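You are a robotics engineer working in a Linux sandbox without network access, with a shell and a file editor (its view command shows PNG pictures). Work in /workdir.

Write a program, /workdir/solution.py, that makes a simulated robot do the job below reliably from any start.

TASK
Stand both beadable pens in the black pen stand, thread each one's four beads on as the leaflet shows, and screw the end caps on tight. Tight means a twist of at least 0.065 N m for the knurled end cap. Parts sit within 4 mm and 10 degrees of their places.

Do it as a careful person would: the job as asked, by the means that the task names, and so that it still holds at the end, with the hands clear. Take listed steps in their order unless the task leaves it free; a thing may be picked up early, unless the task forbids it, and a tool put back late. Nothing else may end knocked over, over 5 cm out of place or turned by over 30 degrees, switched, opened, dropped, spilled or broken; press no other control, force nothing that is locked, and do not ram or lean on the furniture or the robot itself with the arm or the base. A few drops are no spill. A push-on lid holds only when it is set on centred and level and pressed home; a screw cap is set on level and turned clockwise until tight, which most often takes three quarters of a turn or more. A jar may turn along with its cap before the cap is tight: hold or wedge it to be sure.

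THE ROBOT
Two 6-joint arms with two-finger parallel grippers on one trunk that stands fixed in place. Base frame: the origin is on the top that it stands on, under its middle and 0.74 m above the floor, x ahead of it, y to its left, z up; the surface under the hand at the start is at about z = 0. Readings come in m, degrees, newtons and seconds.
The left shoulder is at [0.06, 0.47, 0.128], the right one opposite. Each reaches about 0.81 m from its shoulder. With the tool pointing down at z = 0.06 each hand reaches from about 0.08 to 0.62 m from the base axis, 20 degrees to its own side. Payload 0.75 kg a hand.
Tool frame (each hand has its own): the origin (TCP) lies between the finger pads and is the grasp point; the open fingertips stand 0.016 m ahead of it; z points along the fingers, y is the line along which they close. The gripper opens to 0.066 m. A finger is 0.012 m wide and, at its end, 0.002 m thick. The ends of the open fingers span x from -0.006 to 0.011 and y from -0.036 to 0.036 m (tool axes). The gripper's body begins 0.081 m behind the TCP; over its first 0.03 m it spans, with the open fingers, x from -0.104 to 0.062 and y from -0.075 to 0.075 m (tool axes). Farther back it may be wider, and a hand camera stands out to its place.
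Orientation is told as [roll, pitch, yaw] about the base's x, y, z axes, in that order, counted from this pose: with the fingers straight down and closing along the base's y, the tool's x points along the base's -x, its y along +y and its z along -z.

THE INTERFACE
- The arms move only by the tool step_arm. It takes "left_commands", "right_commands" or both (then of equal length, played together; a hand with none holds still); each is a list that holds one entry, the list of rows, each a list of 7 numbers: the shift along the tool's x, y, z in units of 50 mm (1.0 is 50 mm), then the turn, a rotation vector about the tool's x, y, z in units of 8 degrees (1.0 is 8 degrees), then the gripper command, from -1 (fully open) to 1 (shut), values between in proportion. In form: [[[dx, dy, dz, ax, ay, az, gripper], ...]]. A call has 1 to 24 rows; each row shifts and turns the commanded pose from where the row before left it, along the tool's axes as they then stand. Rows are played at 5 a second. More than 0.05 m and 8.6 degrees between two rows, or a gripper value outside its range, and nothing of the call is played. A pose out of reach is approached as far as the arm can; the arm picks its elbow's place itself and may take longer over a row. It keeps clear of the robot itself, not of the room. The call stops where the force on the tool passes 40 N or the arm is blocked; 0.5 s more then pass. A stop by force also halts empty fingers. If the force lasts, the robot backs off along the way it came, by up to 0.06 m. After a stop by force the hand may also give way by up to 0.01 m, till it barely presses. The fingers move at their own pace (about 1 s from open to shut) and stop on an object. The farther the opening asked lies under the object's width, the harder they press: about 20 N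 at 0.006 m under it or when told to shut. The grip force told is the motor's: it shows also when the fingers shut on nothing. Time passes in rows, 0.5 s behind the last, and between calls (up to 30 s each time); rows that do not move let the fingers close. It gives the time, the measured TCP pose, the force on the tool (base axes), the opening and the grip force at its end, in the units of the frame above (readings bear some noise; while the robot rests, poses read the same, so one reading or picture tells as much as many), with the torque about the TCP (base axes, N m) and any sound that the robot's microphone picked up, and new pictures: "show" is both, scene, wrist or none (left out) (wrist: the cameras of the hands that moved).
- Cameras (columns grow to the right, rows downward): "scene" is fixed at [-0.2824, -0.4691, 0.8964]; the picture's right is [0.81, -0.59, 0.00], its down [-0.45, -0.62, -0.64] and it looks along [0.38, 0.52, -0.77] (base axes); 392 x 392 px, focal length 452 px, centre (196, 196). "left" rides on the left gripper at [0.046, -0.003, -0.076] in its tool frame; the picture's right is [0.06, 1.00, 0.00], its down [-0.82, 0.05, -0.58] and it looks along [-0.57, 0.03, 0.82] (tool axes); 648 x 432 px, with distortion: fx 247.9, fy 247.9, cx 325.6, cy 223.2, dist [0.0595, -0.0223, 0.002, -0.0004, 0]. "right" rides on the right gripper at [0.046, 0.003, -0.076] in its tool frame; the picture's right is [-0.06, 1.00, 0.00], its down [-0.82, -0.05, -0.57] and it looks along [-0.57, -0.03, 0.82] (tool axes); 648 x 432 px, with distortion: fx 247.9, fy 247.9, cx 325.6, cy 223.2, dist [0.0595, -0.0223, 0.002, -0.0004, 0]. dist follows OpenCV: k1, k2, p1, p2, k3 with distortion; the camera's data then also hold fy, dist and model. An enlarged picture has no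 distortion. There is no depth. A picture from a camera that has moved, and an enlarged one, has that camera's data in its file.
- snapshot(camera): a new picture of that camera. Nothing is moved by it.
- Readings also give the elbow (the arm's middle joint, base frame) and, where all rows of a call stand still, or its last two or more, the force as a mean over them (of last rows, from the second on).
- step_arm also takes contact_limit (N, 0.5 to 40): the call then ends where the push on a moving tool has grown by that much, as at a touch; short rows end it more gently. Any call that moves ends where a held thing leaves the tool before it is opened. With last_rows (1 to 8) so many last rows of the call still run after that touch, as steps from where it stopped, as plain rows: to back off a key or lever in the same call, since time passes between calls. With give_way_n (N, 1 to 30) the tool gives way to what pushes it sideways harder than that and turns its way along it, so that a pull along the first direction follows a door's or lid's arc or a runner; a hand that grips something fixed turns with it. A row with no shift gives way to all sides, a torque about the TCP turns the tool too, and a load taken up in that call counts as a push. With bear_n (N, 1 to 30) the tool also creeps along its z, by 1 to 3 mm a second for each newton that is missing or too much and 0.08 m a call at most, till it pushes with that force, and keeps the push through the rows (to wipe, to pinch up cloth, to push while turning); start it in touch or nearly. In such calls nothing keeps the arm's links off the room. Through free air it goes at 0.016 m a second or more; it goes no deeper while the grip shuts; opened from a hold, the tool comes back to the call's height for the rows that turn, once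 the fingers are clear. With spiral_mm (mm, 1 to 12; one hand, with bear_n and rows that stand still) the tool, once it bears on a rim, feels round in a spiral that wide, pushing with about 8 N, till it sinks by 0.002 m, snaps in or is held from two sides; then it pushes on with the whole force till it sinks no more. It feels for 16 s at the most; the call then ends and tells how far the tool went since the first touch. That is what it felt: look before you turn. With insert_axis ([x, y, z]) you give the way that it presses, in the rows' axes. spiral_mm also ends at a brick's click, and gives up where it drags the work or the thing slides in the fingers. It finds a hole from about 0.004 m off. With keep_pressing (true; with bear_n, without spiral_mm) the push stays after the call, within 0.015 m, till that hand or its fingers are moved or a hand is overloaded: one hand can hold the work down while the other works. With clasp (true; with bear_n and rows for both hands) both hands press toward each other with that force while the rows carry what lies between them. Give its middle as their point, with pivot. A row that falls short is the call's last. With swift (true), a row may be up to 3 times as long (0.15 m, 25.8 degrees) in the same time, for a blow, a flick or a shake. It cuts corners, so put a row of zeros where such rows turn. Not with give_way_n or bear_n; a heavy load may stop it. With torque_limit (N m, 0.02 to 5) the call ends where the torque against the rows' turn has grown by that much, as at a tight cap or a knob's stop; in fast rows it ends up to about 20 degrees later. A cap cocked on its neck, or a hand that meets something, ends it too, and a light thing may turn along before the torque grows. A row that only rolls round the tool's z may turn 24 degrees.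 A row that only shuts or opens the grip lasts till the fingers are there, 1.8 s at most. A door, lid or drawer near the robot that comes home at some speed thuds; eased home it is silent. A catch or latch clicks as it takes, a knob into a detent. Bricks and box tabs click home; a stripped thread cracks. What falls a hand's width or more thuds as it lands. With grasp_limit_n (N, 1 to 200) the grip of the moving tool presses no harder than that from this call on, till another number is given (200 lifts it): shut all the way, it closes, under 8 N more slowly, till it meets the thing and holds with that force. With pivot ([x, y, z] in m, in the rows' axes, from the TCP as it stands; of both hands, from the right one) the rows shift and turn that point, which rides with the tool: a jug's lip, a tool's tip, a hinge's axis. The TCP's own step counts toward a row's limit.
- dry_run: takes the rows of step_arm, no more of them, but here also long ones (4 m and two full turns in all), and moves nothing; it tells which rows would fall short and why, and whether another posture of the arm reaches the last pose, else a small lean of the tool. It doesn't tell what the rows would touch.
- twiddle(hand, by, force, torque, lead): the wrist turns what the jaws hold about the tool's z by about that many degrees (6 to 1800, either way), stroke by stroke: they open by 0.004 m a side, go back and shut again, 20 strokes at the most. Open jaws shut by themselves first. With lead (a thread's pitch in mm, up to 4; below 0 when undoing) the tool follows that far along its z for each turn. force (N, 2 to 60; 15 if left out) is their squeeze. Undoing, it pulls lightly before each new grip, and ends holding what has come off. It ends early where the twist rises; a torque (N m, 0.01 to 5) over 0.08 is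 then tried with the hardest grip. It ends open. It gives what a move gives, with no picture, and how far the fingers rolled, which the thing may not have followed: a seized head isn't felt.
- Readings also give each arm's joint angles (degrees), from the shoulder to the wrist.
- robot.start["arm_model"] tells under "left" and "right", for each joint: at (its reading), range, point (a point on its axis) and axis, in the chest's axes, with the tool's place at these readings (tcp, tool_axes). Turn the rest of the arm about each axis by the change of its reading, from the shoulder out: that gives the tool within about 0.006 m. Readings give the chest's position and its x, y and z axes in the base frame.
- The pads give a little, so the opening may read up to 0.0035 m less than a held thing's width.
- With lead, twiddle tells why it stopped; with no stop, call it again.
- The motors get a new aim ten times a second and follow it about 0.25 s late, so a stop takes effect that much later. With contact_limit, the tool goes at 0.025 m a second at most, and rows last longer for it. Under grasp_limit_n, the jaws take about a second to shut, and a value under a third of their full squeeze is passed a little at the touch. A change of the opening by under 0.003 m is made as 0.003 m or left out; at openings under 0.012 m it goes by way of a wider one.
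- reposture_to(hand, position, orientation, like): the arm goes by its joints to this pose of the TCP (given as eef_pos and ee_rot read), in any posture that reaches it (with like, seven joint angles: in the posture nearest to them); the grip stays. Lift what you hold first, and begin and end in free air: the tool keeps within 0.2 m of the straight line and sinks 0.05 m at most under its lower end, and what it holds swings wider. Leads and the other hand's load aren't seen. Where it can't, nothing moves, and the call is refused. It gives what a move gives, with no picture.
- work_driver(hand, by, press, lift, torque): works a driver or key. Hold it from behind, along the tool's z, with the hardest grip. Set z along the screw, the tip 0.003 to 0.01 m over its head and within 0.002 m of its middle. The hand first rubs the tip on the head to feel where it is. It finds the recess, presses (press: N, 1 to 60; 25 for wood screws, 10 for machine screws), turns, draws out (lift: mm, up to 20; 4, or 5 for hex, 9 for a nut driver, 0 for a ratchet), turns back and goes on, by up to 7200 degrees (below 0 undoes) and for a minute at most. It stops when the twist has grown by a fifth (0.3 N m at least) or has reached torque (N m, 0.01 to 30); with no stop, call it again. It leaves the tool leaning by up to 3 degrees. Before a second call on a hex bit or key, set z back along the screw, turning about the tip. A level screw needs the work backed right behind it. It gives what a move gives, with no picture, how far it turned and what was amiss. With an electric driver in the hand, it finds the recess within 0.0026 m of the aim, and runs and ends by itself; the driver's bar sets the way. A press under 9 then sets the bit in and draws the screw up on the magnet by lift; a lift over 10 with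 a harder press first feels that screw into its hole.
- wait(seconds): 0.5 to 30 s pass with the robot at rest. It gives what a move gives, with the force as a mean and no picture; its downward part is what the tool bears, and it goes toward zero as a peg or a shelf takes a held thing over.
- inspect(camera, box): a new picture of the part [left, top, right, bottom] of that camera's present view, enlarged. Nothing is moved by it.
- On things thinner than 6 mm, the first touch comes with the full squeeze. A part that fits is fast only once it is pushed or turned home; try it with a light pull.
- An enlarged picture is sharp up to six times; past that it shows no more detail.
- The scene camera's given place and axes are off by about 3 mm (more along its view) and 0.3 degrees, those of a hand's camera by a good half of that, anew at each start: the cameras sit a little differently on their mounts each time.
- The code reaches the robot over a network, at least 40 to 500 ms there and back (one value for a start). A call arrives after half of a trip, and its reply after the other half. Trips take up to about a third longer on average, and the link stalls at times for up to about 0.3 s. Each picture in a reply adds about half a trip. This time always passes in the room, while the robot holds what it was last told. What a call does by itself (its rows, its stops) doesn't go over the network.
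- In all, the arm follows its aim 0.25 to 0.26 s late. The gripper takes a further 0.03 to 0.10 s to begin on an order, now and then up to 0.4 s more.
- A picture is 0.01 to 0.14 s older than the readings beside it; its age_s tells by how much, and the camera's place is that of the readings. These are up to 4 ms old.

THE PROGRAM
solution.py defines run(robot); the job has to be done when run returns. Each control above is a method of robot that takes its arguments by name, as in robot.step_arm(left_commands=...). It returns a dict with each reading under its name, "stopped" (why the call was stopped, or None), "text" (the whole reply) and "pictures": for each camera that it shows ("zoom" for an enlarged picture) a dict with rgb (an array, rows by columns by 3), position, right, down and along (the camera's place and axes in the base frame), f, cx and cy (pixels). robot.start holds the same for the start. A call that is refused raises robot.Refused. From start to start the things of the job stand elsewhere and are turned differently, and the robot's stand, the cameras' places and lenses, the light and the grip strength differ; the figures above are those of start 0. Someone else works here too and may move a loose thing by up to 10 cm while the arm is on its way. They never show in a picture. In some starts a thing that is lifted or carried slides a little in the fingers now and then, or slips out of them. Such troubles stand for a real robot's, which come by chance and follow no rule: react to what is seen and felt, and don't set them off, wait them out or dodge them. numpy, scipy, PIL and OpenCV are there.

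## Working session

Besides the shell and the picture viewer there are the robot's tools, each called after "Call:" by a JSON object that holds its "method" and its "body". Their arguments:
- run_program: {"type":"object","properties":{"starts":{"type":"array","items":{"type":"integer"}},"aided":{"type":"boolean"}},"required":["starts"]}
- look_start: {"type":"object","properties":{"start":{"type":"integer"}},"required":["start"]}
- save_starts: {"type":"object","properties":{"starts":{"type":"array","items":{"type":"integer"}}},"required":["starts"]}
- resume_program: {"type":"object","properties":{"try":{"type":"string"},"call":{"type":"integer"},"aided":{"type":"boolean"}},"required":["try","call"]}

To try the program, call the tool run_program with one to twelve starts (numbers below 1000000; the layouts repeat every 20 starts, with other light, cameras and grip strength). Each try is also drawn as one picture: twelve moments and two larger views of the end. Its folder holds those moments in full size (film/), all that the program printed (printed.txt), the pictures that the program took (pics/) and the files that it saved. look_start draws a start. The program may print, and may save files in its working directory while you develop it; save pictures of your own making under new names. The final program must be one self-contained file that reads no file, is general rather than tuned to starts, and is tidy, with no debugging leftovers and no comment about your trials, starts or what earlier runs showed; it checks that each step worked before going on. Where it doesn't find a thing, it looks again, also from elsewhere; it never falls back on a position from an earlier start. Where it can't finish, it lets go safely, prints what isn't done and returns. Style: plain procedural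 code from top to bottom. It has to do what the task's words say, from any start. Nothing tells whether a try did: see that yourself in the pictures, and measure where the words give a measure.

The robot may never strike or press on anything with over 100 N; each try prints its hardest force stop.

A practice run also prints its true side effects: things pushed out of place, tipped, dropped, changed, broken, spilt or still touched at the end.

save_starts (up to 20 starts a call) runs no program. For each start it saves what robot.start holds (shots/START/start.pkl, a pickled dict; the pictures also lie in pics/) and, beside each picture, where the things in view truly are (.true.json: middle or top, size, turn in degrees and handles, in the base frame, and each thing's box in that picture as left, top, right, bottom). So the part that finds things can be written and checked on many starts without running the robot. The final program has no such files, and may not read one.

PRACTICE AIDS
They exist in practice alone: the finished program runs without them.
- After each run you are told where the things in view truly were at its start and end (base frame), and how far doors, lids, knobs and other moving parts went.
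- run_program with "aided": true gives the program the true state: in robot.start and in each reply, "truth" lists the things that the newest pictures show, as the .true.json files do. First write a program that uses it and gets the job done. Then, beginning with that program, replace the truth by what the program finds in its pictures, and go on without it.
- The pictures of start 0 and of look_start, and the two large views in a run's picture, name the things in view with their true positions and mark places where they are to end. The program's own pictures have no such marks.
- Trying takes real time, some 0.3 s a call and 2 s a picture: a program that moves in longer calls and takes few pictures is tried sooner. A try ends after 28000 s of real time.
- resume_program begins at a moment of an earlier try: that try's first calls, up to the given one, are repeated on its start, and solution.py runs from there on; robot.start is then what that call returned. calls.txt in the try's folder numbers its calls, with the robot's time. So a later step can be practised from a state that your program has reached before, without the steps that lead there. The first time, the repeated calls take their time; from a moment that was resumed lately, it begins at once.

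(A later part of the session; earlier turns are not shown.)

```bash
cd /workdir/dev; cat src/10_core.py src/20_vision.py
```

```text
import cv2
import numpy as np
from scipy.spatial.transform import Rotation

rad, deg = np.radians, np.degrees
X, Y, Z = np.eye(3)
MM = 0.001

# Geometry. A pose is a pair (position, rotation matrix).

DOWN = np.diag([-1.0, 1.0, -1.0])


def norm(v):
    return np.sqrt(np.square(v).sum(-1))


def unit(v):
    return v / (norm(v)[..., None] + 1e-12)


def turn(vector):
    return cv2.Rodrigues(np.asarray(vector, float))[0]


def turn_of(R):
    return Rotation.from_matrix(R).as_rotvec()


def turn_between(a, b):
    """The least turn that takes direction a to direction b."""
    pivot = np.cross(a, b) + 1e-9 * X
    return turn(unit(pivot) * np.arctan2(norm(pivot), a @ b))


def angle_between(a, b):
    return deg(np.arccos(np.clip(a @ b, -1, 1)))


def compose(a, b):
    return a[0] + a[1] @ b[0], a[1] @ b[1]


def inverse(pose):
    return -pose[1].T @ pose[0], pose[1].T


def shifted(pose, shift):
    return pose[0] + shift, pose[1]


def changed(pose, change):
    return pose[0] + change[:3], turn(change[3:]) @ pose[1]


def change_between(a, b):
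    return np.r_[b[0] - a[0], turn_of(b[1] @ a[1].T)]


def spread(pose, points):
    return pose[0] + points @ pose[1].T


def level_pose(x, y, z, yaw):
    return np.array([x, y, z]), turn(Z * yaw)


def tool_turn(yaw, pitch):
    """The tool's rotation; with both angles at 0 degrees the fingers point down."""
    return turn(Z * rad(yaw)) @ turn(Y * rad(pitch)) @ DOWN


# Arms. Joint angles are the read ones: waist, shoulder, elbow, forearm roll, wrist pitch, wrist roll.

JOINTS = [0, 1, 3, 4, 5, 6]
FLANGE = np.array([[0.0, 0, 1], [0, 1, 0], [-1, 0, 0]])
CRANK = np.arctan(0.2)
SAG = rad([0, 2.15, 2.15, 5.8, 2.7, 0])  # per metre of the hand's lever about the joint
FRICTION = rad([0.25, 0.1, 0.1, 0.04, 0.02, 0.3])
FULL_OPENING = 66 * MM


def new_arm(robot, name):
    """An arm as it is drawn; the calibration later moves its base and sets its offsets."""
    model = robot.start["arm_model"][name]
    points = np.array(model["point"])
    side = -np.sign(model["axis"][0][2])
    signs = np.array([-side, 1, 1, -side, 1, -side])
    drawn = {"base": (points[1] + robot.start["chest position"], np.eye(3)), "offset": np.zeros(6),
             "lengths": norm(np.diff([*points[1::2], model["tcp"]], axis=0))}
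    arm = {**drawn, "drawn": drawn, "name": name, "side": side, "lead": np.zeros((2, 6)), "grip": -1.0, "load": None, "parked": False,
           "errors": np.zeros(15), "greys": [], "limits": np.sort(rad(model["range"])[JOINTS] * signs[:, None])}
    take_readings(arm, robot.start)
    drawn["camera"] = compose(inverse(pose_at(drawn, arm["q"])), camera_of(robot.start["pictures"][name]))
    arm["camera"] = arm["mount"] = drawn["camera"]
    return arm


def links(arm, q):
    """The tool's pose, and for each joint a point on its axis and that axis."""
    (shoulder, base), (upper, lower, hand), q = arm["base"], arm["lengths"], q + arm["offset"]
    waist = base @ turn(Z * q[0])
    elbow = shoulder + waist @ turn(Y * (q[1] + CRANK)) @ Z * upper
    fore = waist @ turn(Y * (q[1] + q[2] - np.pi / 2))
    wrist = elbow + fore[:, 0] * lower
    rolled = fore @ turn(X * q[3])
    R = rolled @ turn(Y * q[4]) @ turn(X * q[5]) @ FLANGE
    axes = np.array([base[:, 2], waist[:, 1], waist[:, 1], fore[:, 0], rolled[:, 1], R[:, 2]])
    pivots = np.array([shoulder, shoulder, elbow, wrist, wrist, wrist])
    return (wrist + R[:, 2] * hand, R), pivots, axes


def pose_at(arm, q):
    return links(arm, q)[0]


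def tool_pose(arm):
    return pose_at(arm, arm["q"])


def joints_for(arm, pose):
    """Joint angles for a pose of the tool; out of reach the elbow comes out straight."""
    p, R = compose(inverse(arm["base"]), pose)
    a, b, hand = arm["lengths"]
    reach = p - R[:, 2] * hand
    d = norm(reach)
    inner = np.arccos(np.clip([(a * a + d * d - b * b) / (2 * a * d), (a * a + b * b - d * d) / (2 * a * b)], -1, 1))
    waist = np.arctan2(reach[1], reach[0])
    shoulder = np.arctan2(norm(reach[:2]), reach[2]) - inner[0] - CRANK
    elbow = np.pi - inner[1] + CRANK
    M = (turn(Z * waist) @ turn(Y * (shoulder + elbow - np.pi / 2))).T @ R @ FLANGE.T
    wrist = np.arctan2(M[1, 0], -M[2, 0]), np.arccos(np.clip(M[0, 0], -1, 1)), np.arctan2(M[0, 1], M[0, 2])
    return np.array([waist, shoulder, elbow, *wrist]) - arm["offset"]


def take_readings(arm, reply):
    name = arm["name"]
    R = Rotation.from_euler("xyz", reply[name + "_ee_rot"], degrees=True).as_matrix() @ DOWN
    arm["q"] = joints_for(arm["drawn"], (np.array(reply[name + "_eef_pos"]), R))
    arm["width"], arm["reply"] = reply[name + "_grip_width"], reply


def fix_aim(robot, arm):
    """Rows count from the commanded pose, which no reading tells; this makes it the pose that was last read."""
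    name, reply = arm["name"], arm["reply"]
    arm["aim"] = arm["q"]
    take_readings(arm, robot.reposture_to(hand=name, position=reply[name + "_eef_pos"], orientation=reply[name + "_ee_rot"],
                                          like=reply[name + "_joint angles"]))


def play(robot, arm, aims, **options):
    """Sends the aims as rows; gives why they were stopped, or None."""
    poses = [pose_at(arm["drawn"], q) for q in [arm["aim"], *aims]]
    moves = [compose(inverse(a), b) for a, b in zip(poses, poses[1:])]
    rows = [[*map(float, p / 0.05), *map(float, deg(turn_of(R)) / 8), arm["grip"]] for p, R in moves]
    arm["aim"] = aims[-1]
    for first in range(0, len(rows), 24):
        reply = robot.step_arm(**{arm["name"] + "_commands": [rows[first:first + 24]]}, **options)
        take_readings(arm, reply)
        if reply["stopped"] or "out of reach" in reply["text"]:
            arm["aim"] = arm["q"]
            return reply["stopped"] or "out of reach"
    return None


def steps_between(arm, a, b, stride):
    """Even steps from joint angles a to b, each short enough for one row."""
    count = 1
    while True:
        path = np.linspace(a, b, count + 1)
        poses = [pose_at(arm, q) for q in path]
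        changes = np.array([change_between(u, v) for u, v in zip(poses, poses[1:])])
        excess = max(norm(changes[:, :3]).max() / stride, norm(changes[:, 3:]).max() / rad(8))
        if excess <= 1:
            return list(path[1:])
        count = max(count + 1, int(count * excess))


def aim_for(arm, q, way):
    """The aim that brings the joints, each turning its way, to rest at q: it leads by what gravity and friction take."""
    (_, R), pivots, axes = links(arm, q)
    sag = SAG * np.cross(axes, pivots[5] + 0.1 * R[:, 2] - pivots)[:, 2]
    return q + sag + arm["lead"][0] + way * (FRICTION + 0.55 * np.abs(sag) + arm["lead"][1])


def drive(robot, arm, stations, stride=0.035):
    """Moves through joint angles and learns from what the joints fell short; gives why it was stopped, or None."""
    aims = [arm["aim"]]
    for before, q in zip([arm["q"], *stations], stations):
        way = np.sign(q - before) * (np.abs(q - before) > rad(0.05))
        aims += steps_between(arm, aims[-1], aim_for(arm, q, way), stride)
    stopped = play(robot, arm, aims[1:])
    if not stopped and push_on(arm) < 4:
        short = np.clip(q - arm["q"], -rad(0.5), rad(0.5)) * np.abs(way)
        arm["lead"] = np.clip(arm["lead"] + 0.14 * np.array([short, short * way]), -rad(0.6), rad(0.6))
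    return stopped


def push_on(arm):
    """The upward force on the tool."""
    return arm["reply"][arm["name"] + "_force"][2]


def line_between(arm, start, goal):
    change = change_between(start, goal)
    count = int(norm(change[:3]) / 0.025) + 1
    return [joints_for(arm, changed(start, change * (k + 1) / count)) for k in range(count)]


def slide(robot, arm, goal, stride=0.02):
    """Moves the tool to a pose along a straight line."""
    return drive(robot, arm, line_between(arm, tool_pose(arm), goal), stride)


def trim(robot, arm, point, target, within, within_height, tries=10):
    """Brings a point of the tool onto a target near by. Each joint that turns adds its own error, so only the wrist
    turns and, for the height, the shoulder or the elbow. Gives what is left when it is there or held up."""
    for attempt in range(tries + 1):
        (p, R), pivots, axes = links(arm, arm["q"])
        error = target - (p + R @ point)
        level = bool(abs(error[2]) < within_height)
        note("trim", error, push_on(arm))
        if attempt == tries or (level and norm(error[:2]) < within) or (attempt and push_on(arm) > 5.5):
            return error
        sweeps, options = np.cross(axes, p + R @ point - pivots), []
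        for used in [[1, 3, 4], [2, 3, 4]] + [[3, 4]] * level:
            turns = np.zeros(6)
            turns[used] = np.linalg.lstsq(sweeps[used].T, error, rcond=None)[0]
            options.append((norm(turns @ axes) + 5 * norm((turns @ sweeps - error)[:2]) + 0.01 * len(used), turns))
        turns = min(options, key=lambda option: option[0])[1]
        if drive(robot, arm, [arm["q"] + turns / max(1, np.abs(turns).max() / rad(4))], 0.008):
            return target - spread(tool_pose(arm), point)


def set_opening(robot, arm, opening, **options):
    arm["grip"] = float(1 - 2 * opening / FULL_OPENING)
    return play(robot, arm, [arm["aim"]], **options)


# Shapes, given in mm. A shape is a list of convex solids along its own z axis. Each has corners, which give its
# outline, and faces, whose borders show as edges from the side that sees them run anticlockwise.

def ring(radius, height, sides):
    angles = (np.arange(sides) + 0.5) * 2 * np.pi / sides
    return np.c_[radius * np.cos(angles), radius * np.sin(angles), np.full(sides, height)] * MM


def solid(corners, faces=()):
    normals = [np.cross(face[1] - face[0], face[2] - face[1]) for face in faces]
    borders = [[a, b, normal] for face, normal in zip(faces, normals) for a, b in zip(face, np.roll(face, -1, 0))]
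    return {"corners": np.vstack(corners), "borders": np.reshape(borders, (-1, 3, 3))}


def facets(rings):
    return [np.array([low[k - 1], low[k], high[k], high[k - 1]]) for low, high in zip(rings, rings[1:]) for k in range(len(low))]


def lathe(profile, top=(), bottom=(), sides=32):
    """A turned solid from (radius, height) pairs, with circles of the given radii on its ends."""
    rings = [ring(r, h, sides) for r, h in profile]
    ends = [ring(r, profile[-1][1], sides) for r in top] + [ring(r, profile[0][1], sides)[::-1] for r in bottom]
    return solid(rings, ends + (facets(rings) if sides < 12 else []))


def rectangle(length, width, height, x=0, y=0):
    return (np.array([[1, 1, 0], [-1, 1, 0], [-1, -1, 0], [1, -1, 0]]) * [length, width, 0] / 2 + [x, y, height]) * MM


def both_sides(finger, opening):
    return [(finger + Y * opening / 2) * [1, side, 1] for side in (-1, 1)]


def lifted(part, height):
    return {"corners": part["corners"] + Z * height, "borders": part["borders"] + np.outer([1, 1, 0], Z * height)}


MAT = [solid([rectangle(175.2, 155.2, 5), rectangle(175.2, 155.2, 6)])]
FACETED = [(5.45, -7), (9, -2.95), (9, 2.95), (5.45, 7)]
SHAPES = {
    "round": [lathe([(9 * np.cos(a), 9 * np.sin(a)) for a in np.linspace(-1.095, 1.095, 13)], (4.5, 3.45), (4.5, 3.45))],
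    "faceted": [lathe(FACETED, (3.4,), (3.4,), 8)],
    "spacer": [lathe([(6.5, -4), (7.5, -2.9), (7.5, 2.9), (6.5, 4)], (6.5, 3.45), (6.5, 3.45))],
    "cap": [lathe([(6.5, -7), (7, -6.4), (7, 6.4), (6.5, 7)], (6.5,), (6.5,))],
    "pen": [lathe([(9, 0), (9.5, 0.5), (9.5, 2.5), (9, 3)], (9,), (9,)), lathe([(6, 3), (6, 32.5), (5.5, 33)], (5.7,)),
            lathe([(2, 33), (2, 95), (1, 96)])],
}
KNURLED = [{**SHAPES["cap"][0], "borders": np.vstack([SHAPES["cap"][0]["borders"],
                                                     np.stack([ring(7, -5.5, 14), ring(7, 5.5, 14), ring(1, 0, 14)], 1)])}]
PEN_FOOT = [lathe([(1, -40), (1, -34)]), lathe([(1.5, -34), (7.6, -26.5), (7.6, 0)], sides=4)]
STAND = [solid([rectangle(56, 140, 0), rectangle(56, 140, 48)],
               [rectangle(56, 140, 48), rectangle(11.4, 11.4, 48, 0, 40), rectangle(11.4, 11.4, 48, 0, -40)])]
LEAFLET = [solid([rectangle(0, 420, 0), rectangle(0, 420, 265, 96.5)])]
FINGERTIP = np.array([[x, y, 16] for x in (8, -2) for y in (0, 1.5)] +
                     [[x, y, -14] for x in (15.5, -10.5) for y in (1.4, 7.7)]) * MM
FINGER = np.array([[8, 0, 16], [8, 1.5, 16], [-2, 0, 16], [-2, 1.5, 16], [30, 23, -54], [31, 4, -60],
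                   [-26, 4, -69], [-26, 23, -60], [25, 25, -80], [-21, 4, -80]]) * MM


# Pictures. A view is one undistorted picture with the place of its camera.

def camera_of(picture):
    axes = np.stack([picture["right"], picture["down"], picture["along"]], 1)
    return np.array(picture["position"]), Rotation.from_matrix(axes).as_matrix()


def placed(view):
    """Sets the view's camera by its arm's present calibration, and marks what the fingers hide."""
    view["tool"] = pose_at(view["arm"], view["q"])
    view["camera"] = compose(view["tool"], view["arm"]["camera"])
    view["hidden"] = np.zeros(view["rgb"].shape[:2], np.uint8)
    for finger in both_sides(FINGER, view["width"]):
        blot(view, view["hidden"], spread(view["tool"], finger), 0.6 * MM)
    return view


def view_of(arm, picture):
    drawn = arm["drawn"]
    q = joints_for(drawn, compose(camera_of(picture), inverse(drawn["camera"])))
    return placed({"arm": arm, "q": q, "width": arm["width"], "rgb": picture["rgb"], "f": picture["f"],
                   "centre": np.array([picture["cx"], picture["cy"]]) - 0.5})


def look(robot, arm, points=None, margin=0.0):
    """A new view from the hand's camera, enlarged to show the points and a margin round them."""
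    lens = robot.start["pictures"][arm["name"]]
    size = np.array(lens["rgb"].shape[1::-1])
    corner, box = np.zeros(2), size
    if points is not None:
        p, R = compose(tool_pose(arm), arm["camera"])
        ahead = (np.atleast_2d(points) - p) @ R
        depths = np.maximum(ahead[:, 2:], 0.02)
        pixels = lens["f"] * ahead[:, :2] / depths + [lens["cx"], lens["cy"]]
        border = lens["f"] * margin * norm(ahead)[:, None] / depths ** 2
        low, high = np.clip((pixels - border).min(0), 0, size), np.clip((pixels + border).max(0), 0, size)
        box = size * np.clip(((high - low) / size).max(), 1 / 6, 1)
        corner = np.clip((low + high - box) / 2, 0, size - box)
    reply = robot.inspect(camera=arm["name"], box=[int(v) for v in (*corner, *(corner + box))])
    return view_of(arm, reply["pictures"]["zoom"])


def past_load(view):
    """The view with what the hand holds marked as hiding."""
    load, hidden = view["arm"]["load"], view["hidden"].copy()
    for part in shape_of(load) if load else []:
        blot(view, hidden, spread(compose(view["tool"], load["in_hand"]), part["corners"]), 1.5 * MM)
    return {**view, "hidden": hidden}


def project(view, points):
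    ahead = (points - view["camera"][0]) @ view["camera"][1]
    return view["f"] * ahead[..., :2] / np.maximum(ahead[..., 2:], 5 * MM) + view["centre"]


def pixels_per_metre(view, point):
    return view["f"] / norm(point - view["camera"][0])


def blot(view, mask, points, margin):
    """Marks where a convex solid, grown by the margin, shows in the picture."""
    outline = cv2.convexHull(np.round(project(view, points)).astype(np.int32))
    cv2.fillConvexPoly(mask, outline, 1)
    cv2.polylines(mask, [outline], True, 1, 1 + min(int(2 * margin * pixels_per_metre(view, points.mean(0))), 300))


def sample(image, pixels):
    pixels = pixels.astype(np.float32)
    return cv2.remap(image, pixels[..., 0], pixels[..., 1], cv2.INTER_LINEAR, borderMode=cv2.BORDER_REPLICATE)


def in_sight(view, pixels):
    hidden = view["hidden"]
    size = np.array(hidden.shape[::-1])
    column, row = np.moveaxis(np.clip(pixels, 0, size - 1).astype(int), -1, 0)
    return ((pixels > 3) & (pixels < size - 4)).all(-1) & (hidden[row, column] == 0)


def along_lines(view, starts, ends, step):
    """Points at even steps in the picture along straight lines, with their pixels and the normals there."""
    ways = project(view, ends) - project(view, starts)
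    run = np.r_[0, np.cumsum(np.minimum(norm(ways), 100 * step))]
    marks = np.arange(0.3 * step, run[-1], step)
    line = np.searchsorted(run, marks) - 1
    points = starts[line] + (ends - starts)[line] * ((marks - run[line]) / np.diff(run)[line])[:, None]
    return points, project(view, points), unit(ways[line, ::-1]) * [1, -1]


def edges_of(view, shape, pose, step):
    """Where the shape's edges should show: points, their pixels and the normals there."""
    eye = (view["camera"][0] - pose[0]) @ pose[1]
    found, nearer = [], []
    for part in sorted(shape, key=lambda part: abs(part["corners"][:, 2].mean() - eye[2])):
        corners, borders = spread(pose, part["corners"]), part["borders"]
        pixels = project(view, corners).astype(np.float32)
        order = cv2.convexHull(pixels, returnPoints=False)[:, 0]
        borders = borders[((eye - borders[:, 0]) * borders[:, 2]).sum(1) > 0]
        outer = along_lines(view, corners[order], corners[np.roll(order, 1)], step)
        inner = along_lines(view, spread(pose, borders[:, 0]), spread(pose, borders[:, 1]), step)
        for edges, keep in ((outer, np.ones(len(outer[0]), bool)), (inner, inside_by(inner[1], pixels[order]) > 1)):
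            for outline in nearer:
                keep &= inside_by(edges[1], outline) < -1
            found.append([values[keep] for values in edges])
        nearer.append(pixels[order])
    return [np.vstack(values) for values in zip(*found)]


def inside_by(pixels, outline):
    """How many pixels deep each point lies inside a convex outline."""
    inward = unit(np.roll(outline, -1, 0) - outline)[:, ::-1] * [-1, 1]
    return (pixels @ inward.T - (outline * inward).sum(1)).min(1)


def nearest_edges(image, pixels, normals, reach, grain):
    """For each point, how far along its normal the likeliest edge lies, and how strong that is."""
    places = np.linspace(-reach - grain, reach + grain, 2 * int(np.clip(2 * reach / grain, 4, 40)) + 5)
    line = pixels[:, None] + normals[:, None] * places[:, None]
    across, aside = normals[:, None] * grain, normals[:, None, ::-1] * [1, -1] * grain
    slope = sum(sample(image, line + across + k * aside) - sample(image, line - across + k * aside) for k in (-1.5, 0, 1.5))
    drift = sample(image, line + aside) - sample(image, line - aside)
    strength = norm(slope) / 3
    inner = strength[:, 1:-1]
    peaks = (inner >= strength[:, :-2]) & (inner > strength[:, 2:]) & (norm(drift)[:, 1:-1] < inner)
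    best = (peaks * np.sqrt(inner) * np.exp(-0.7 * (places[1:-1] / reach) ** 2)).argmax(1)
    before, top, after = (strength[np.arange(len(best)), best + k] for k in range(3))
    between = 0.5 * (before - after) / np.minimum(before - 2 * top + after, -1e-6)
    return places[best + 1] + np.clip(between, -1, 1) * (places[1] - places[0]), top * peaks.any(1)


def fit(views, shape, guess, doubt, reach):
    """Lays a shape onto the edges in the views. Doubt (m and rad, in base axes) tells how far the guess may be
    off; edges are sought within the reach. Gives the pose, the share of edges found and the information matrix."""
    pose, prior = guess, np.diag(1 / np.square(doubt))
    images = [cv2.GaussianBlur(view["rgb"].astype(np.float32), (0, 0), 0.8) for view in views]
    for shrink in (1, 0.8, 0.6, 0.45, 0.3, 0.2, 0.12, 0.08):
        rows, misses, strengths, widths = [], [], [], []
        for view, image in zip(views, images):
            scale = pixels_per_metre(view, pose[0])
            points, pixels, normals = edges_of(view, shape, pose, 6)
            seen = in_sight(view, pixels)
            points, pixels, normals = points[seen], pixels[seen], normals[seen]
            if len(points) < 8:
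                continue
            width = max(reach * scale * shrink, 2.0)
            miss, strength = nearest_edges(image, pixels, normals, width, max(1.0, width / 12))
            p, R = view["camera"]
            pull = np.c_[normals * view["f"], -((pixels - view["centre"]) * normals).sum(1)] @ R.T
            pull /= ((points - p) @ R[:, 2])[:, None]
            rows.append(np.c_[pull, np.cross(points - pose[0], pull)])
            misses.append(miss)
            strengths.append(strength)
            widths.append(np.full(len(miss), width))
        if not rows:
            return guess, 0.0, prior
        rows, misses, strengths, widths = (np.concatenate(part) for part in (rows, misses, strengths, widths))
        trust = np.clip(strengths / 10 - 0.3, 0, 1) / (0.5 * widths) ** 2
        step = np.zeros(6)
        for _ in range(5):
            weights = trust / (1 + ((misses - rows @ step) / (0.35 * widths)) ** 2) ** 2
            information = rows.T @ (rows * weights[:, None])
            step = np.linalg.solve(information + prior, rows.T @ (weights * misses) - prior @ change_between(guess, pose))
        pose = changed(pose, step)
    return pose, np.mean((np.abs(misses - rows @ step) < 1.2) & (strengths > 5)), information + prior


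# The table seen from above

def table_grid(centre, size, cell, height):
    x, y = (centre[k] + np.arange(-size[k] / 2, size[k] / 2, cell) for k in (0, 1))
    return np.stack([*np.meshgrid(x, y), np.full((len(y), len(x)), height)], -1)


def woodiness(view):
    """1 where the picture shows bare wood, 0 where it shows something grey, black or white."""
    warmth = cv2.GaussianBlur(view["rgb"][..., 0].astype(np.float32) - view["rgb"][..., 2], (0, 0), 1)
    return np.clip(warmth / (0.5 * np.percentile(warmth[view["hidden"] == 0], 85) + 1e-6) - 0.4, 0, 1)


def find_rectangle(views, size, height, centre, extent, yaws, open_side=False):
    """The level rectangle of that size that stands out best from the wood round it, and by how much (0 to 1).
    With open_side, its side toward +x is not looked for."""
    cell, band = 2 * MM, 8 * MM
    grid = table_grid(centre, np.add(extent, norm(np.array(size)) + 2 * band), cell, height)
    wood = np.full(grid.shape[:2], -1, np.float32)
    for view in views:
        pixels = project(view, grid)
        wood = np.maximum(wood, np.where(in_sight(view, pixels), sample(woodiness(view), pixels), -1))
    wood = np.where(wood < 0, 0, wood - 0.5).astype(np.float32)
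    half = int((norm(np.array(size)) / 2 + band) / cell)
    patch = table_grid([0, 0], [(2 * half + 0.5) * cell] * 2, cell, 0)
    patch -= patch[half, half]
    best = 0.0, None
    for yaw in yaws:
        local = (patch @ turn(Z * yaw))[..., :2]
        beyond = (np.abs(local) - np.array(size) / 2).max(-1)
        template = np.sign(beyond) * (np.abs(beyond) < band) * ((local[..., 0] < 0) | (not open_side))
        scores = cv2.matchTemplate(wood, template.astype(np.float32), cv2.TM_CCORR) * 2 / np.abs(template).sum()
        _, score, _, (column, row) = cv2.minMaxLoc(scores)
        if score > best[0]:
            best = score, level_pose(*grid[row + half, column + half, :2], 0, yaw)
    return best[1], best[0]


# Small parts seen from near by

PATCH_SCALE, PATCH_HALF, PATCH_PLAY = 3000, 48, 11
AXES = np.array([[np.sin(tilt) * np.cos(way), np.sin(tilt) * np.sin(way), np.cos(tilt)] for tilt in rad(np.arange(0, 91, 6))
                 for way in np.linspace(0, 2 * np.pi, int(60 * np.sin(tilt)) + 1, endpoint=False)])


def edge_ways(image, grain):
    """The way of the edges at each pixel, as a complex number of twice their normal's angle; short where they are weak."""
    down, right = np.gradient(20 * np.sqrt(image + 10), axis=(0, 1))
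    energy = cv2.GaussianBlur((down ** 2 + right ** 2).mean(-1), (0, 0), 1.2)
    return ((right + 1j * down) ** 2).mean(-1) / (energy + grain)


def patch_of(view, point):
    """The view turned to look straight at the point, at a fixed scale, with the ways of its edges."""
    p, R = view["camera"]
    patch = {"camera": (p, turn_between(R[:, 2], unit(point - p)) @ R), "f": PATCH_SCALE * norm(point - p), "centre": PATCH_HALF}
    steps = (np.arange(2 * PATCH_HALF + 1) - PATCH_HALF) / PATCH_SCALE
    pixels = project(view, point + np.stack(np.meshgrid(steps, steps), -1) @ patch["camera"][1][:, :2].T)
    blur = max(0.5, 0.5 * pixels_per_metre(view, point) / PATCH_SCALE)
    patch["rgb"] = sample(cv2.GaussianBlur(view["rgb"].astype(np.float32), (0, 0), blur), pixels)
    patch["seen"] = in_sight(view, pixels)
    ways = edge_ways(patch["rgb"], 4) * patch["seen"]
    patch["ways"] = np.stack([cv2.GaussianBlur(part.astype(np.float32), (0, 0), 0.6) for part in (ways.real, ways.imag)])
    return patch


def seek(views, shape, guesses, reach, doubt):
    """The best fit of a shape near some guesses, each shifted by up to the reach (mm along x, y and z), with the
    share of its edges that was found."""
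    shifts = np.stack(np.meshgrid(*[np.arange(-r, r + 1) * MM for r in reach]), -1).reshape(-1, 3)
    scores = np.zeros((len(guesses), len(shifts))) - 0.3 * norm(shifts) / MM
    for view in views:
        scale = pixels_per_metre(view, guesses[0][0]) * MM
        ways = edge_ways(cv2.GaussianBlur(view["rgb"].astype(np.float32), (0, 0), 0.2 * scale), 36 / scale ** 2)
        ways = (ways * (view["hidden"] == 0)).astype(np.complex64)[..., None].view(np.float32)
        ways = cv2.GaussianBlur(ways, (0, 0), 0.4 * scale)
        for row, guess in zip(scores, guesses):
            points, pixels, normals = edges_of(view, shape, guess, 1.5 * scale)
            moves = project(view, guess[0] + shifts) - project(view, guess[0])
            nearness = norm(guess[0] - view["camera"][0]) / norm(points - view["camera"][0])
            wanted = ((normals @ [1, 1j]) ** 2 * in_sight(view, pixels))[:, None].view(float)
            row += np.einsum("ijk,jk", sample(ways, pixels + moves[:, None] * nearness[:, None]), wanted)
    fits = []
    for k in np.argsort(-scores.max(1))[:3]:
        rough = fit(views, shape, shifted(guesses[k], shifts[scores[k].argmax()]), doubt, 2.5 * MM)[0]
        fits.append(fit(views, shape, rough, doubt, 1.2 * MM)[:2])
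    return max(fits, key=lambda option: option[1])


def match_shape(patch, form, axes, firm=np.zeros(3)):
    """For each axis, how well the form's edges match the patch, and the pose in which they do. Along the firm
    direction it is known to be in the patch's middle."""
    p, R = patch["camera"]
    middle, side = p + R[:, 2] * patch["f"] / PATCH_SCALE, 2 * PATCH_PLAY + 1
    shape = KNURLED if form == "cap" else SHAPES[form]
    windows = np.lib.stride_tricks.sliding_window_view(patch["ways"], (side, side), (1, 2))
    windows = np.moveaxis(windows, 0, 2).reshape(*windows.shape[1:3], 2, -1)
    slants, ways = np.round(deg(np.arccos(np.clip(axes @ R[:, 2], -1, 1))) / 4) * 4, np.arctan2(axes @ R[:, 1], axes @ R[:, 0])
    shifts = (np.indices((side, side)).reshape(2, -1).T[:, ::-1] - PATCH_PLAY) @ R[:, :2].T / PATCH_SCALE
    astray = 10 * np.maximum(np.abs(shifts @ firm) / MM - 1.2, 0)
    scores, poses = np.full(len(axes), -np.inf), [None] * len(axes)
    for slant in np.unique(slants):
        for spin in (0, 11, 22.5, 34) if form == "faceted" else (0,):
            turned = turn(Y * rad(slant)) @ turn(Z * rad(spin))
            _, pixels, normals = edges_of(patch, shape, (middle, R @ turned), 3)
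            places, normals = (pixels - PATCH_HALF) @ [1, 1j], (normals @ [1, 1j]) ** 2
            for k in np.flatnonzero(slants == slant):
                at = places * np.exp(1j * ways[k]) + (PATCH_HALF - PATCH_PLAY + 0.5) * (1 + 1j)
                row, column = at.imag.astype(int), at.real.astype(int)
                wanted = (normals * np.exp(2j * ways[k])).astype(np.complex64).view(np.float32).reshape(-1, 2)
                match = np.einsum("ij,ijk", wanted, windows[row, column]) - astray
                down, right = divmod(match.argmax(), side)
                score = match.max() - 0.15 * patch["seen"][row + down, column + right].sum()
                if score > scores[k]:
                    scores[k], poses[k] = score, (middle + shifts[match.argmax()], R @ turn(Z * ways[k]) @ turned)
    return scores, poses
```

```bash
cd /workdir/dev; cat src/30_plan.py src/40_calibrate.py
```

```text
# Keeping clear. The arm is a set of balls, and all else a set of rounded boxes.

HAND_BODY = np.array([[x, y, -100, 29] for x in (-8, 6) for y in range(-57, 58, 19)] +
                     [[50, 0, -83, 22], [-42, 0, -120, 29], [-80, 0, -127, 40], [0, 0, -145, 48], [0, 0, -195, 50]]) * MM
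PEN_BALLS = np.array([[0, 0, z, 9.5 if z == 0 else 6] for z in range(-36, 97, 6)]) * MM
PINS = [(-60, -52), (-60, 0), (-60, 52), (-10, -26), (-10, 26)]
LEAFLET_LEAN = rad(20)
TABLE = level_pose(0, 0, 0, 0)


def hand_balls(opening):
    back = np.array([1, 3, 6, 10, 16, 24, 34, 46, 61, 78]) * MM
    r = np.minimum(1.5 * MM + 0.22 * back, 20 * MM) / 2
    across = (-2 * MM - 0.28 * back + r, 3 * MM - 0.02 * back, 8 * MM + 0.26 * back - r)
    fingers = [np.c_[x, side * (opening / 2 + 0.05 * back + r), 16 * MM - back, r + 0.04 * back] for x in across for side in (-1, 1)]
    return np.vstack([*fingers, HAND_BODY])


def moved_balls(pose, balls):
    return np.c_[spread(pose, balls[:, :3]), balls[:, 3]]


def laden_balls(arm):
    balls, load = hand_balls(arm["width"]), arm["load"]
    if not load:
        return balls
    return np.vstack([balls, moved_balls(load["in_hand"], PEN_BALLS if load["form"] == "pen" else np.array([[0, 0, 0, 9 * MM]]))])


def box_on(pose, middle, size, rounding=0.0):
    return spread(pose, np.multiply(middle, MM)), pose[1], np.multiply(size, MM / 2), rounding * MM


def workplace(world):
    return np.mean([board[0] for board in world["boards"].values()], 0)


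def floors(world):
    """The boxes that loose things can lie on."""
    boxes = [box_on(TABLE, [0, 0, -500], [4000, 4000, 1000])]
    boxes += [box_on(board, [0, 0, 0], [180, 160, 12]) for board in world["boards"].values()]
    boxes += [box_on(board, [58, 0, 25], [33, 33, 50]) for board in world["boards"].values()]
    return boxes + ([box_on(world["stand"], [0, 0, 24], [56, 140, 48])] if world["stand"] else [])


def fixtures(world):
    """The scene camera's mast, the arms' feet and the leaflet, or the room that the leaflet may take."""
    boxes = [box_on(TABLE, [0, 0, 10], [0, 0, 40], 58), box_on((X * 0.02, turn(Y * rad(-18))), [0, 0, 300], [0, 0, 600], 34)]
    boxes += [box_on(TABLE, arm["base"][0] * [1000, 1000, 0], [100, 100, 0], 55) for arm in world["arms"]]
    if not world["leaflet"]:
        return boxes + [box_on(TABLE, [480, 0, 140], [500, 800, 280])]
    face = compose(world["leaflet"], (np.zeros(3), turn(Y * LEAFLET_LEAN)))
    return boxes + [box_on(face, [0, 0, 142], [0, 430, 284], 6), box_on(world["leaflet"], [150, 0, 135], [100, 430, 270])]


def boxes_of(thing):
    if thing["pose"] is None:
        return []
    if thing["form"] == "pen":
        return [box_on(thing["pose"], [0, 0, 50], [0, 0, 92], 9.5), box_on(thing["pose"], [0, 0, -17], [0, 0, 34], 6)]
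    return [box_on(thing["pose"], [0, 0, 0], [0, 0, 0], 9)]


def obstacles(world, without=None):
    """All that the arms must not touch, the walls included, but for one thing."""
    boxes = floors(world) + fixtures(world)
    boxes += [box_on(TABLE, [0, side * 1080, 0], [4000, 1000, 4000]) for side in (-1, 1)]
    boxes += [box_on(board, [940, 0, 0], [1000, 4000, 4000]) for board in world["boards"].values()]
    boxes += [box_on(board, [x, y, 6], [0, 0, 5], 1.8) for board in world["boards"].values() for x, y in PINS]
    boxes += [box for thing in world["pens"] + world["parts"] if thing is not without for box in boxes_of(thing)]
    return stacked(boxes)


def stacked(boxes):
    return [np.array(values) for values in zip(*boxes)]


def gaps(balls, boxes):
    """How far each ball is from each box."""
    middles, turns, halves, roundings = boxes
    beyond = np.abs((balls[:, :3] - middles[:, None]) @ turns) - halves[:, None]
    return (norm(np.maximum(beyond, 0)) + np.minimum(beyond.max(-1), 0) - roundings[:, None] - balls[:, 3]).T


def floor_under(world, points):
    height = np.zeros(np.shape(points)[:-1])
    for middle, R, half, _ in floors(world):
        height = np.maximum(height, (middle[2] + half[2]) * (np.abs((points - middle) @ R) < half)[..., :2].all(-1))
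    return height


def clearance(arm, q, balls, boxes):
    """The least gap between the arm at these joint angles and the boxes, or between its hand and its upper arm."""
    pose, (_, shoulder, elbow, wrist, _, _), _ = links(arm, q)
    hand = moved_balls(pose, balls)
    limbs = np.c_[np.vstack([np.linspace(wrist, elbow, 6)[1:], [0.75 * elbow + 0.25 * shoulder]]), np.full(6, 0.045)]
    upper_arm = np.vstack([np.linspace(shoulder, elbow, 5), [shoulder - Z * 0.07]])
    return min(gaps(np.vstack([hand, limbs]), boxes).min(), (norm(hand[:, :3] - upper_arm[:, None]) - hand[:, 3]).min() - 0.09)


def strain(arm, q):
    """0 for an easy posture, growing toward the joints' limits, infinite at them."""
    low, high = arm["limits"].T.copy()
    low[2:5], high[3] = rad([22, -80, 22]), rad(80)
    low[0], high[0] = np.sort(rad([-55, 130]) * -arm["side"])
    room = deg(np.minimum(q - low, high - q))
    return np.inf if room.min() < 4 else float(np.square(np.maximum(1 - room / 25, 0)).sum())


def trouble(arm, poses, balls, boxes):
    """How awkward it is to go through poses that end near things; infinite where it can't be done. Brushing something
    is the last resort."""
    joints = [joints_for(arm, pose) for pose in poses]
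    worst = max(strain(arm, q) for q in joints)
    if worst == np.inf or np.ptp(joints, axis=0).max() > 2:
        return np.inf
    room = np.array([clearance(arm, q, balls, boxes) for q in joints]) / MM
    brushing = 0 if room.min() > 0.7 else 8 - 3 * room.min() if room.min() > -2.5 else np.inf
    return worst + 2 * max(1 - room[:-1].min() / 7, 0) ** 2 + brushing


def holding(point, target, R):
    """The tool's pose that has a point of the tool at the target."""
    return target - R @ point, R


# Getting about

def raised(arm, q, height, least_reach=0.2):
    """The posture with the tool lifted to a height, drawn in or put out as far as the reach asks."""
    p, R = pose_at(arm, q)
    if p[2] >= height:
        return q
    behind = arm["base"][0] + R[:, 2] * arm["lengths"][2]
    wrist = np.r_[p[:2], height] - behind
    flat = norm(wrist[:2])
    wrist[:2] *= np.clip(flat, least_reach, np.sqrt(max(0.585 ** 2 - wrist[2] ** 2, 0.04))) / flat
    lifted = joints_for(arm, (behind + wrist, R))
    lifted[5] = q[5] + (lifted[5] - q[5] + np.pi) % (2 * np.pi) - np.pi
    return np.clip(lifted, arm["limits"][:, 0] + rad(4), arm["limits"][:, 1] - rad(4))


def ways_between(arm, start, end):
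    """Ways from one posture to another: ever higher ones, and at last with the arm drawn in."""
    for height in (0, 0.05, 0.08, 0.12, 0.17, 0.22, 0.27, 0.33):
        for reach in (0.2, 0.28):
            yield [start, raised(arm, start, height, reach), raised(arm, end, height, reach), end]
    for height in (0.12, 0.2, 0.28):
        ends = raised(arm, start, height), raised(arm, end, height)
        yield [start, ends[0], *(np.r_[q[0], rad([-15, 85, 0, 110]), q[5]] for q in ends), ends[1], end]


def travel(robot, world, arm, goal):
    """Takes the tool to a pose by the lowest way that keeps clear; gives why it was stopped, or None."""
    start, end = arm["q"], joints_for(arm, goal)
    boxes, balls = obstacles(world), laden_balls(arm)
    ends = [(q, clearance(arm, q, balls, boxes)) for q in (start, end)]
    best = -np.inf, None
    for stations in ways_between(arm, start, end):
        spare = np.inf
        for q in (q for a, b in zip(stations, stations[1:]) for q in steps_between(arm, a, b, 0.012)):
            wanted = min(0.02, *(gap + 0.06 * np.abs(q - at).max() for at, gap in ends))
            spare = min(spare, clearance(arm, q, balls, boxes) - wanted)
            if spare < best[0]:
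                break
        best = max(best, (spare, stations), key=lambda way: way[0])
        if spare > -3 * MM:
            break
    if best[0] < -14 * MM:
        return "no clear way"
    for before, q in zip(best[1], best[1][1:]):
        if np.abs(q - before).max() > 1e-6:
            stopped = drive(robot, arm, [q], 0.025 if arm["load"] else 0.04)
            if stopped:
                return stopped
    return None


def park(robot, world, arm):
    if not arm["parked"]:
        arm["parked"] = not travel(robot, world, arm, (arm["base"][0] + [0.2, 0, 0.18], DOWN))


def employ(robot, world, arm):
    """Gets the other arm out of this one's way."""
    for other in world["arms"]:
        if other is not arm:
            park(robot, world, other)
    arm["parked"] = False
    return arm


def nearer_arm(world, point):
    return min(world["arms"], key=lambda arm: norm(arm["base"][0] - point))


def go_and_face(robot, world, arm, point, distance, dislike):
    """Takes the hand's camera to where it sees a point just over the fingertips, from about that distance.
    dislike rates each direction from the point to the camera, with its joint angles. Tells whether it got there."""
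    if not arm["load"] and arm["grip"] > -1:
        set_opening(robot, arm, FULL_OPENING)
    boxes, balls, options = obstacles(world), laden_balls(arm), []
    for farther in (1, 1.2):
        sighted = arm["camera"][0] + unit(Z - X * (0.22 if arm["load"] else 0.36)) * distance * farther
        for pitch in range(-30, 46, 15):
            for yaw in range(-180, 180, 20):
                pose = holding(sighted, point, tool_turn(yaw, pitch))
                q, way = joints_for(arm, pose), unit(spread(pose, arm["camera"][0]) - point)
                options.append((dislike(way, q) + strain(arm, q) + farther + 0.15 * norm(q - arm["q"]), pose, q, way))
    tries = 0
    for cost, pose, q, way in sorted(options, key=lambda option: option[0]):
        sightline = np.c_[point + np.outer(np.arange(0.03, 0.15, 0.01), way), np.full(12, 7 * MM)]
        if cost < np.inf and tries < 3 and clearance(arm, q, balls, boxes) > 0.015 and gaps(sightline, boxes).min() > 0:
            tries += 1
            if not travel(robot, world, arm, pose):
                return True
    return False


# Calibration. The fingertips tell how each camera sits on its hand, and the boards' mats how far each arm's
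# readings are off.

MAT_SIZE = 0.176, 0.156
# How far off these may be: the six joints' readings, the base's place and turn, the camera's turn about the TCP.
ARM_DOUBT = np.r_[rad([0.8, 0.5, 0.8, 2.5, 2.5, 3]), np.array([7, 3, 3]) * MM, rad([0.5, 0.5, 0.001, 0.25, 0.25, 0.001])]


def sight_fingers(arm, views):
    """Sets the camera's place on the hand so that the fingertips show where they are; tells whether they did."""
    hand = np.zeros(3), np.eye(3)
    shape = [solid([tip]) for tip in both_sides(FINGERTIP, arm["width"])]
    views = [{**view, "camera": arm["drawn"]["camera"], "hidden": 0 * view["hidden"]} for view in views]
    pose, share, _ = fit(views, shape, hand, [3 * MM] * 3 + [0.002] * 3, 6 * MM)
    if share > 0.45:
        arm["camera"] = arm["mount"] = compose(inverse(pose), arm["drawn"]["camera"])
    return share > 0.45


def sight_mat(world, view, name, centre, extent):
    """Finds a board's mat in a view and keeps the sighting for the calibration."""
    guess, score = find_rectangle([view], MAT_SIZE, 6 * MM, centre, extent, rad(np.arange(-30, 31, 3)))
    if score < 0.25:
        return
    pose, share, information = fit([view], MAT, guess, [0.03] * 3 + [0.1] * 3, 12 * MM)
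    if share > 0.7 and in_sight(view, project(view, spread(pose, MAT[0]["corners"]))).sum() >= 6:
        errors = np.linalg.inv(information) + np.diag(np.r_[[0.6 * MM] * 3, [0.003] * 3] ** 2)
        world["sightings"].append({"view": view, "board": name, "pose": compose(inverse(view["camera"]), pose),
                                   "weight": np.linalg.cholesky(np.linalg.inv(errors)).T})
        world["boards"].setdefault(name, guess)
        mat = project(view, spread(pose, table_grid([0, 0], (0.14, 0.12), 5 * MM, 6 * MM)))
        view["arm"]["greys"].append(np.median(sample(view["rgb"], mat)[in_sight(view, mat)], 0))
        solve_calibration(world)


def solve_calibration(world):
    """Sets the arms' errors and the boards' places so that all sightings agree."""
    arms, boards, doubt = world["arms"], world["boards"], np.tile(ARM_DOUBT, 2)
    for _ in range(4):
        errors = np.concatenate([arm["errors"] for arm in arms])
        rows, misses = [np.eye(30, 30 + 3 * len(boards)) / doubt[:, None]], [errors / doubt]
        for sighting in world["sightings"]:
            arm, name = sighting["view"]["arm"], sighting["board"]
            tool, pivots, axes = links(arm, sighting["view"]["q"])
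            seen = compose(compose(tool, arm["camera"]), sighting["pose"])
            axes = np.vstack([axes, np.eye(3), tool[1].T])
            sweeps = np.cross(axes, seen[0] - np.vstack([pivots, [pivots[0]] * 3, [tool[0]] * 3]))
            row, first = np.zeros((6, rows[0].shape[1])), 15 * (arm is arms[1])
            row[:, first:first + 15] = np.insert(np.c_[sweeps, axes], 6, np.eye(3, 6), 0).T
            row[[0, 1, 5], 30 + 3 * list(boards).index(name) + np.arange(3)] = -1
            miss = sighting["weight"] @ change_between(boards[name], seen)
            trust = (1 + miss @ miss / 16) ** -0.25
            rows.append(trust * sighting["weight"] @ row)
            misses.append(trust * miss)
        step = -np.linalg.lstsq(np.vstack(rows), np.concatenate(misses), rcond=1e-12)[0]
        for arm, values in zip(arms, (errors + step[:30]).reshape(2, 15)):
            arm.update(errors=values, offset=values[:6], base=changed(arm["drawn"]["base"], values[6:12]),
                       camera=compose((np.zeros(3), turn(values[12:])), arm["mount"]))
        for name, (x, y, yaw) in zip(list(boards), step[30:].reshape(-1, 3)):
            boards[name] = changed(boards[name], np.array([x, y, 0, 0, 0, yaw]))


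def find_leaflet(world, views):
    guess, score = find_rectangle(views, (0.06, 0.42), 0, workplace(world) + X * 0.25, (0.36, 0.3), rad(np.arange(-30, 31, 2)), True)
    if score > 0.12:
        world["leaflet"] = fit(views, LEAFLET, shifted(guess, guess[1] @ X * -0.03), [0.01, 0.02, MM, 0.003, 0.003, 0.05], 12 * MM)[0]


def view_board(robot, world, arm, name, distance):
    """Sights a board from a posture unlike those that this arm has sighted from."""
    taken = [sighting["view"]["q"] for sighting in world["sightings"] if sighting["view"]["arm"] is arm] + [arm["q"]]
    board = world["boards"][name]
    if go_and_face(robot, world, arm, board[0], distance, lambda way, q: -norm((taken - q) * [2, 1.5, 1.5, 1.5, 1.5, 0.5]).min()):
        view = look(robot, arm, board[0], 0.16)
        sight_mat(world, view, name, board[0], (0.12, 0.12))
        return [view]
    return []


def calibrate(robot, world):
    """Finds the boards and the leaflet and sets both arms right; gives the views taken, or None if it failed."""
    views = []
    for arm in world["arms"]:
        employ(robot, world, arm)
        for x, y in ((0.2, 0.19), (0.12, 0.12), (0.28, 0.26), (0.12, 0.26), (0.28, 0.12)):
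            centre = np.array([x, y * arm["side"], 0])
            if go_and_face(robot, world, arm, centre, 0.44, lambda way, q: -4 * way[2]):
                fingers = sight_fingers(arm, [look(robot, arm, spread(tool_pose(arm), Z * 0.012), 0.028)])
                views.append(look(robot, arm))
                if fingers:
                    sight_mat(world, views[-1], arm["name"], centre, (0.36, 0.34))
            if arm["name"] in world["boards"]:
                break
        else:
            return None
    find_leaflet(world, views)
    for arm, other in (world["arms"][::-1], world["arms"]):
        employ(robot, world, arm)
        for name, distance in [(arm["name"], 0.4)] * 2 + [(other["name"], 0.4)] * 2 + [(arm["name"], 0.3)] * 3:
            views += view_board(robot, world, arm, name, distance)
    views = [placed(view) for view in views]
    find_leaflet(world, views)
    counts = [sum(sighting["view"]["arm"] is arm for sighting in world["sightings"]) for arm in world["arms"]]
    return views if world["leaflet"] and min(counts) >= 4 else None
```

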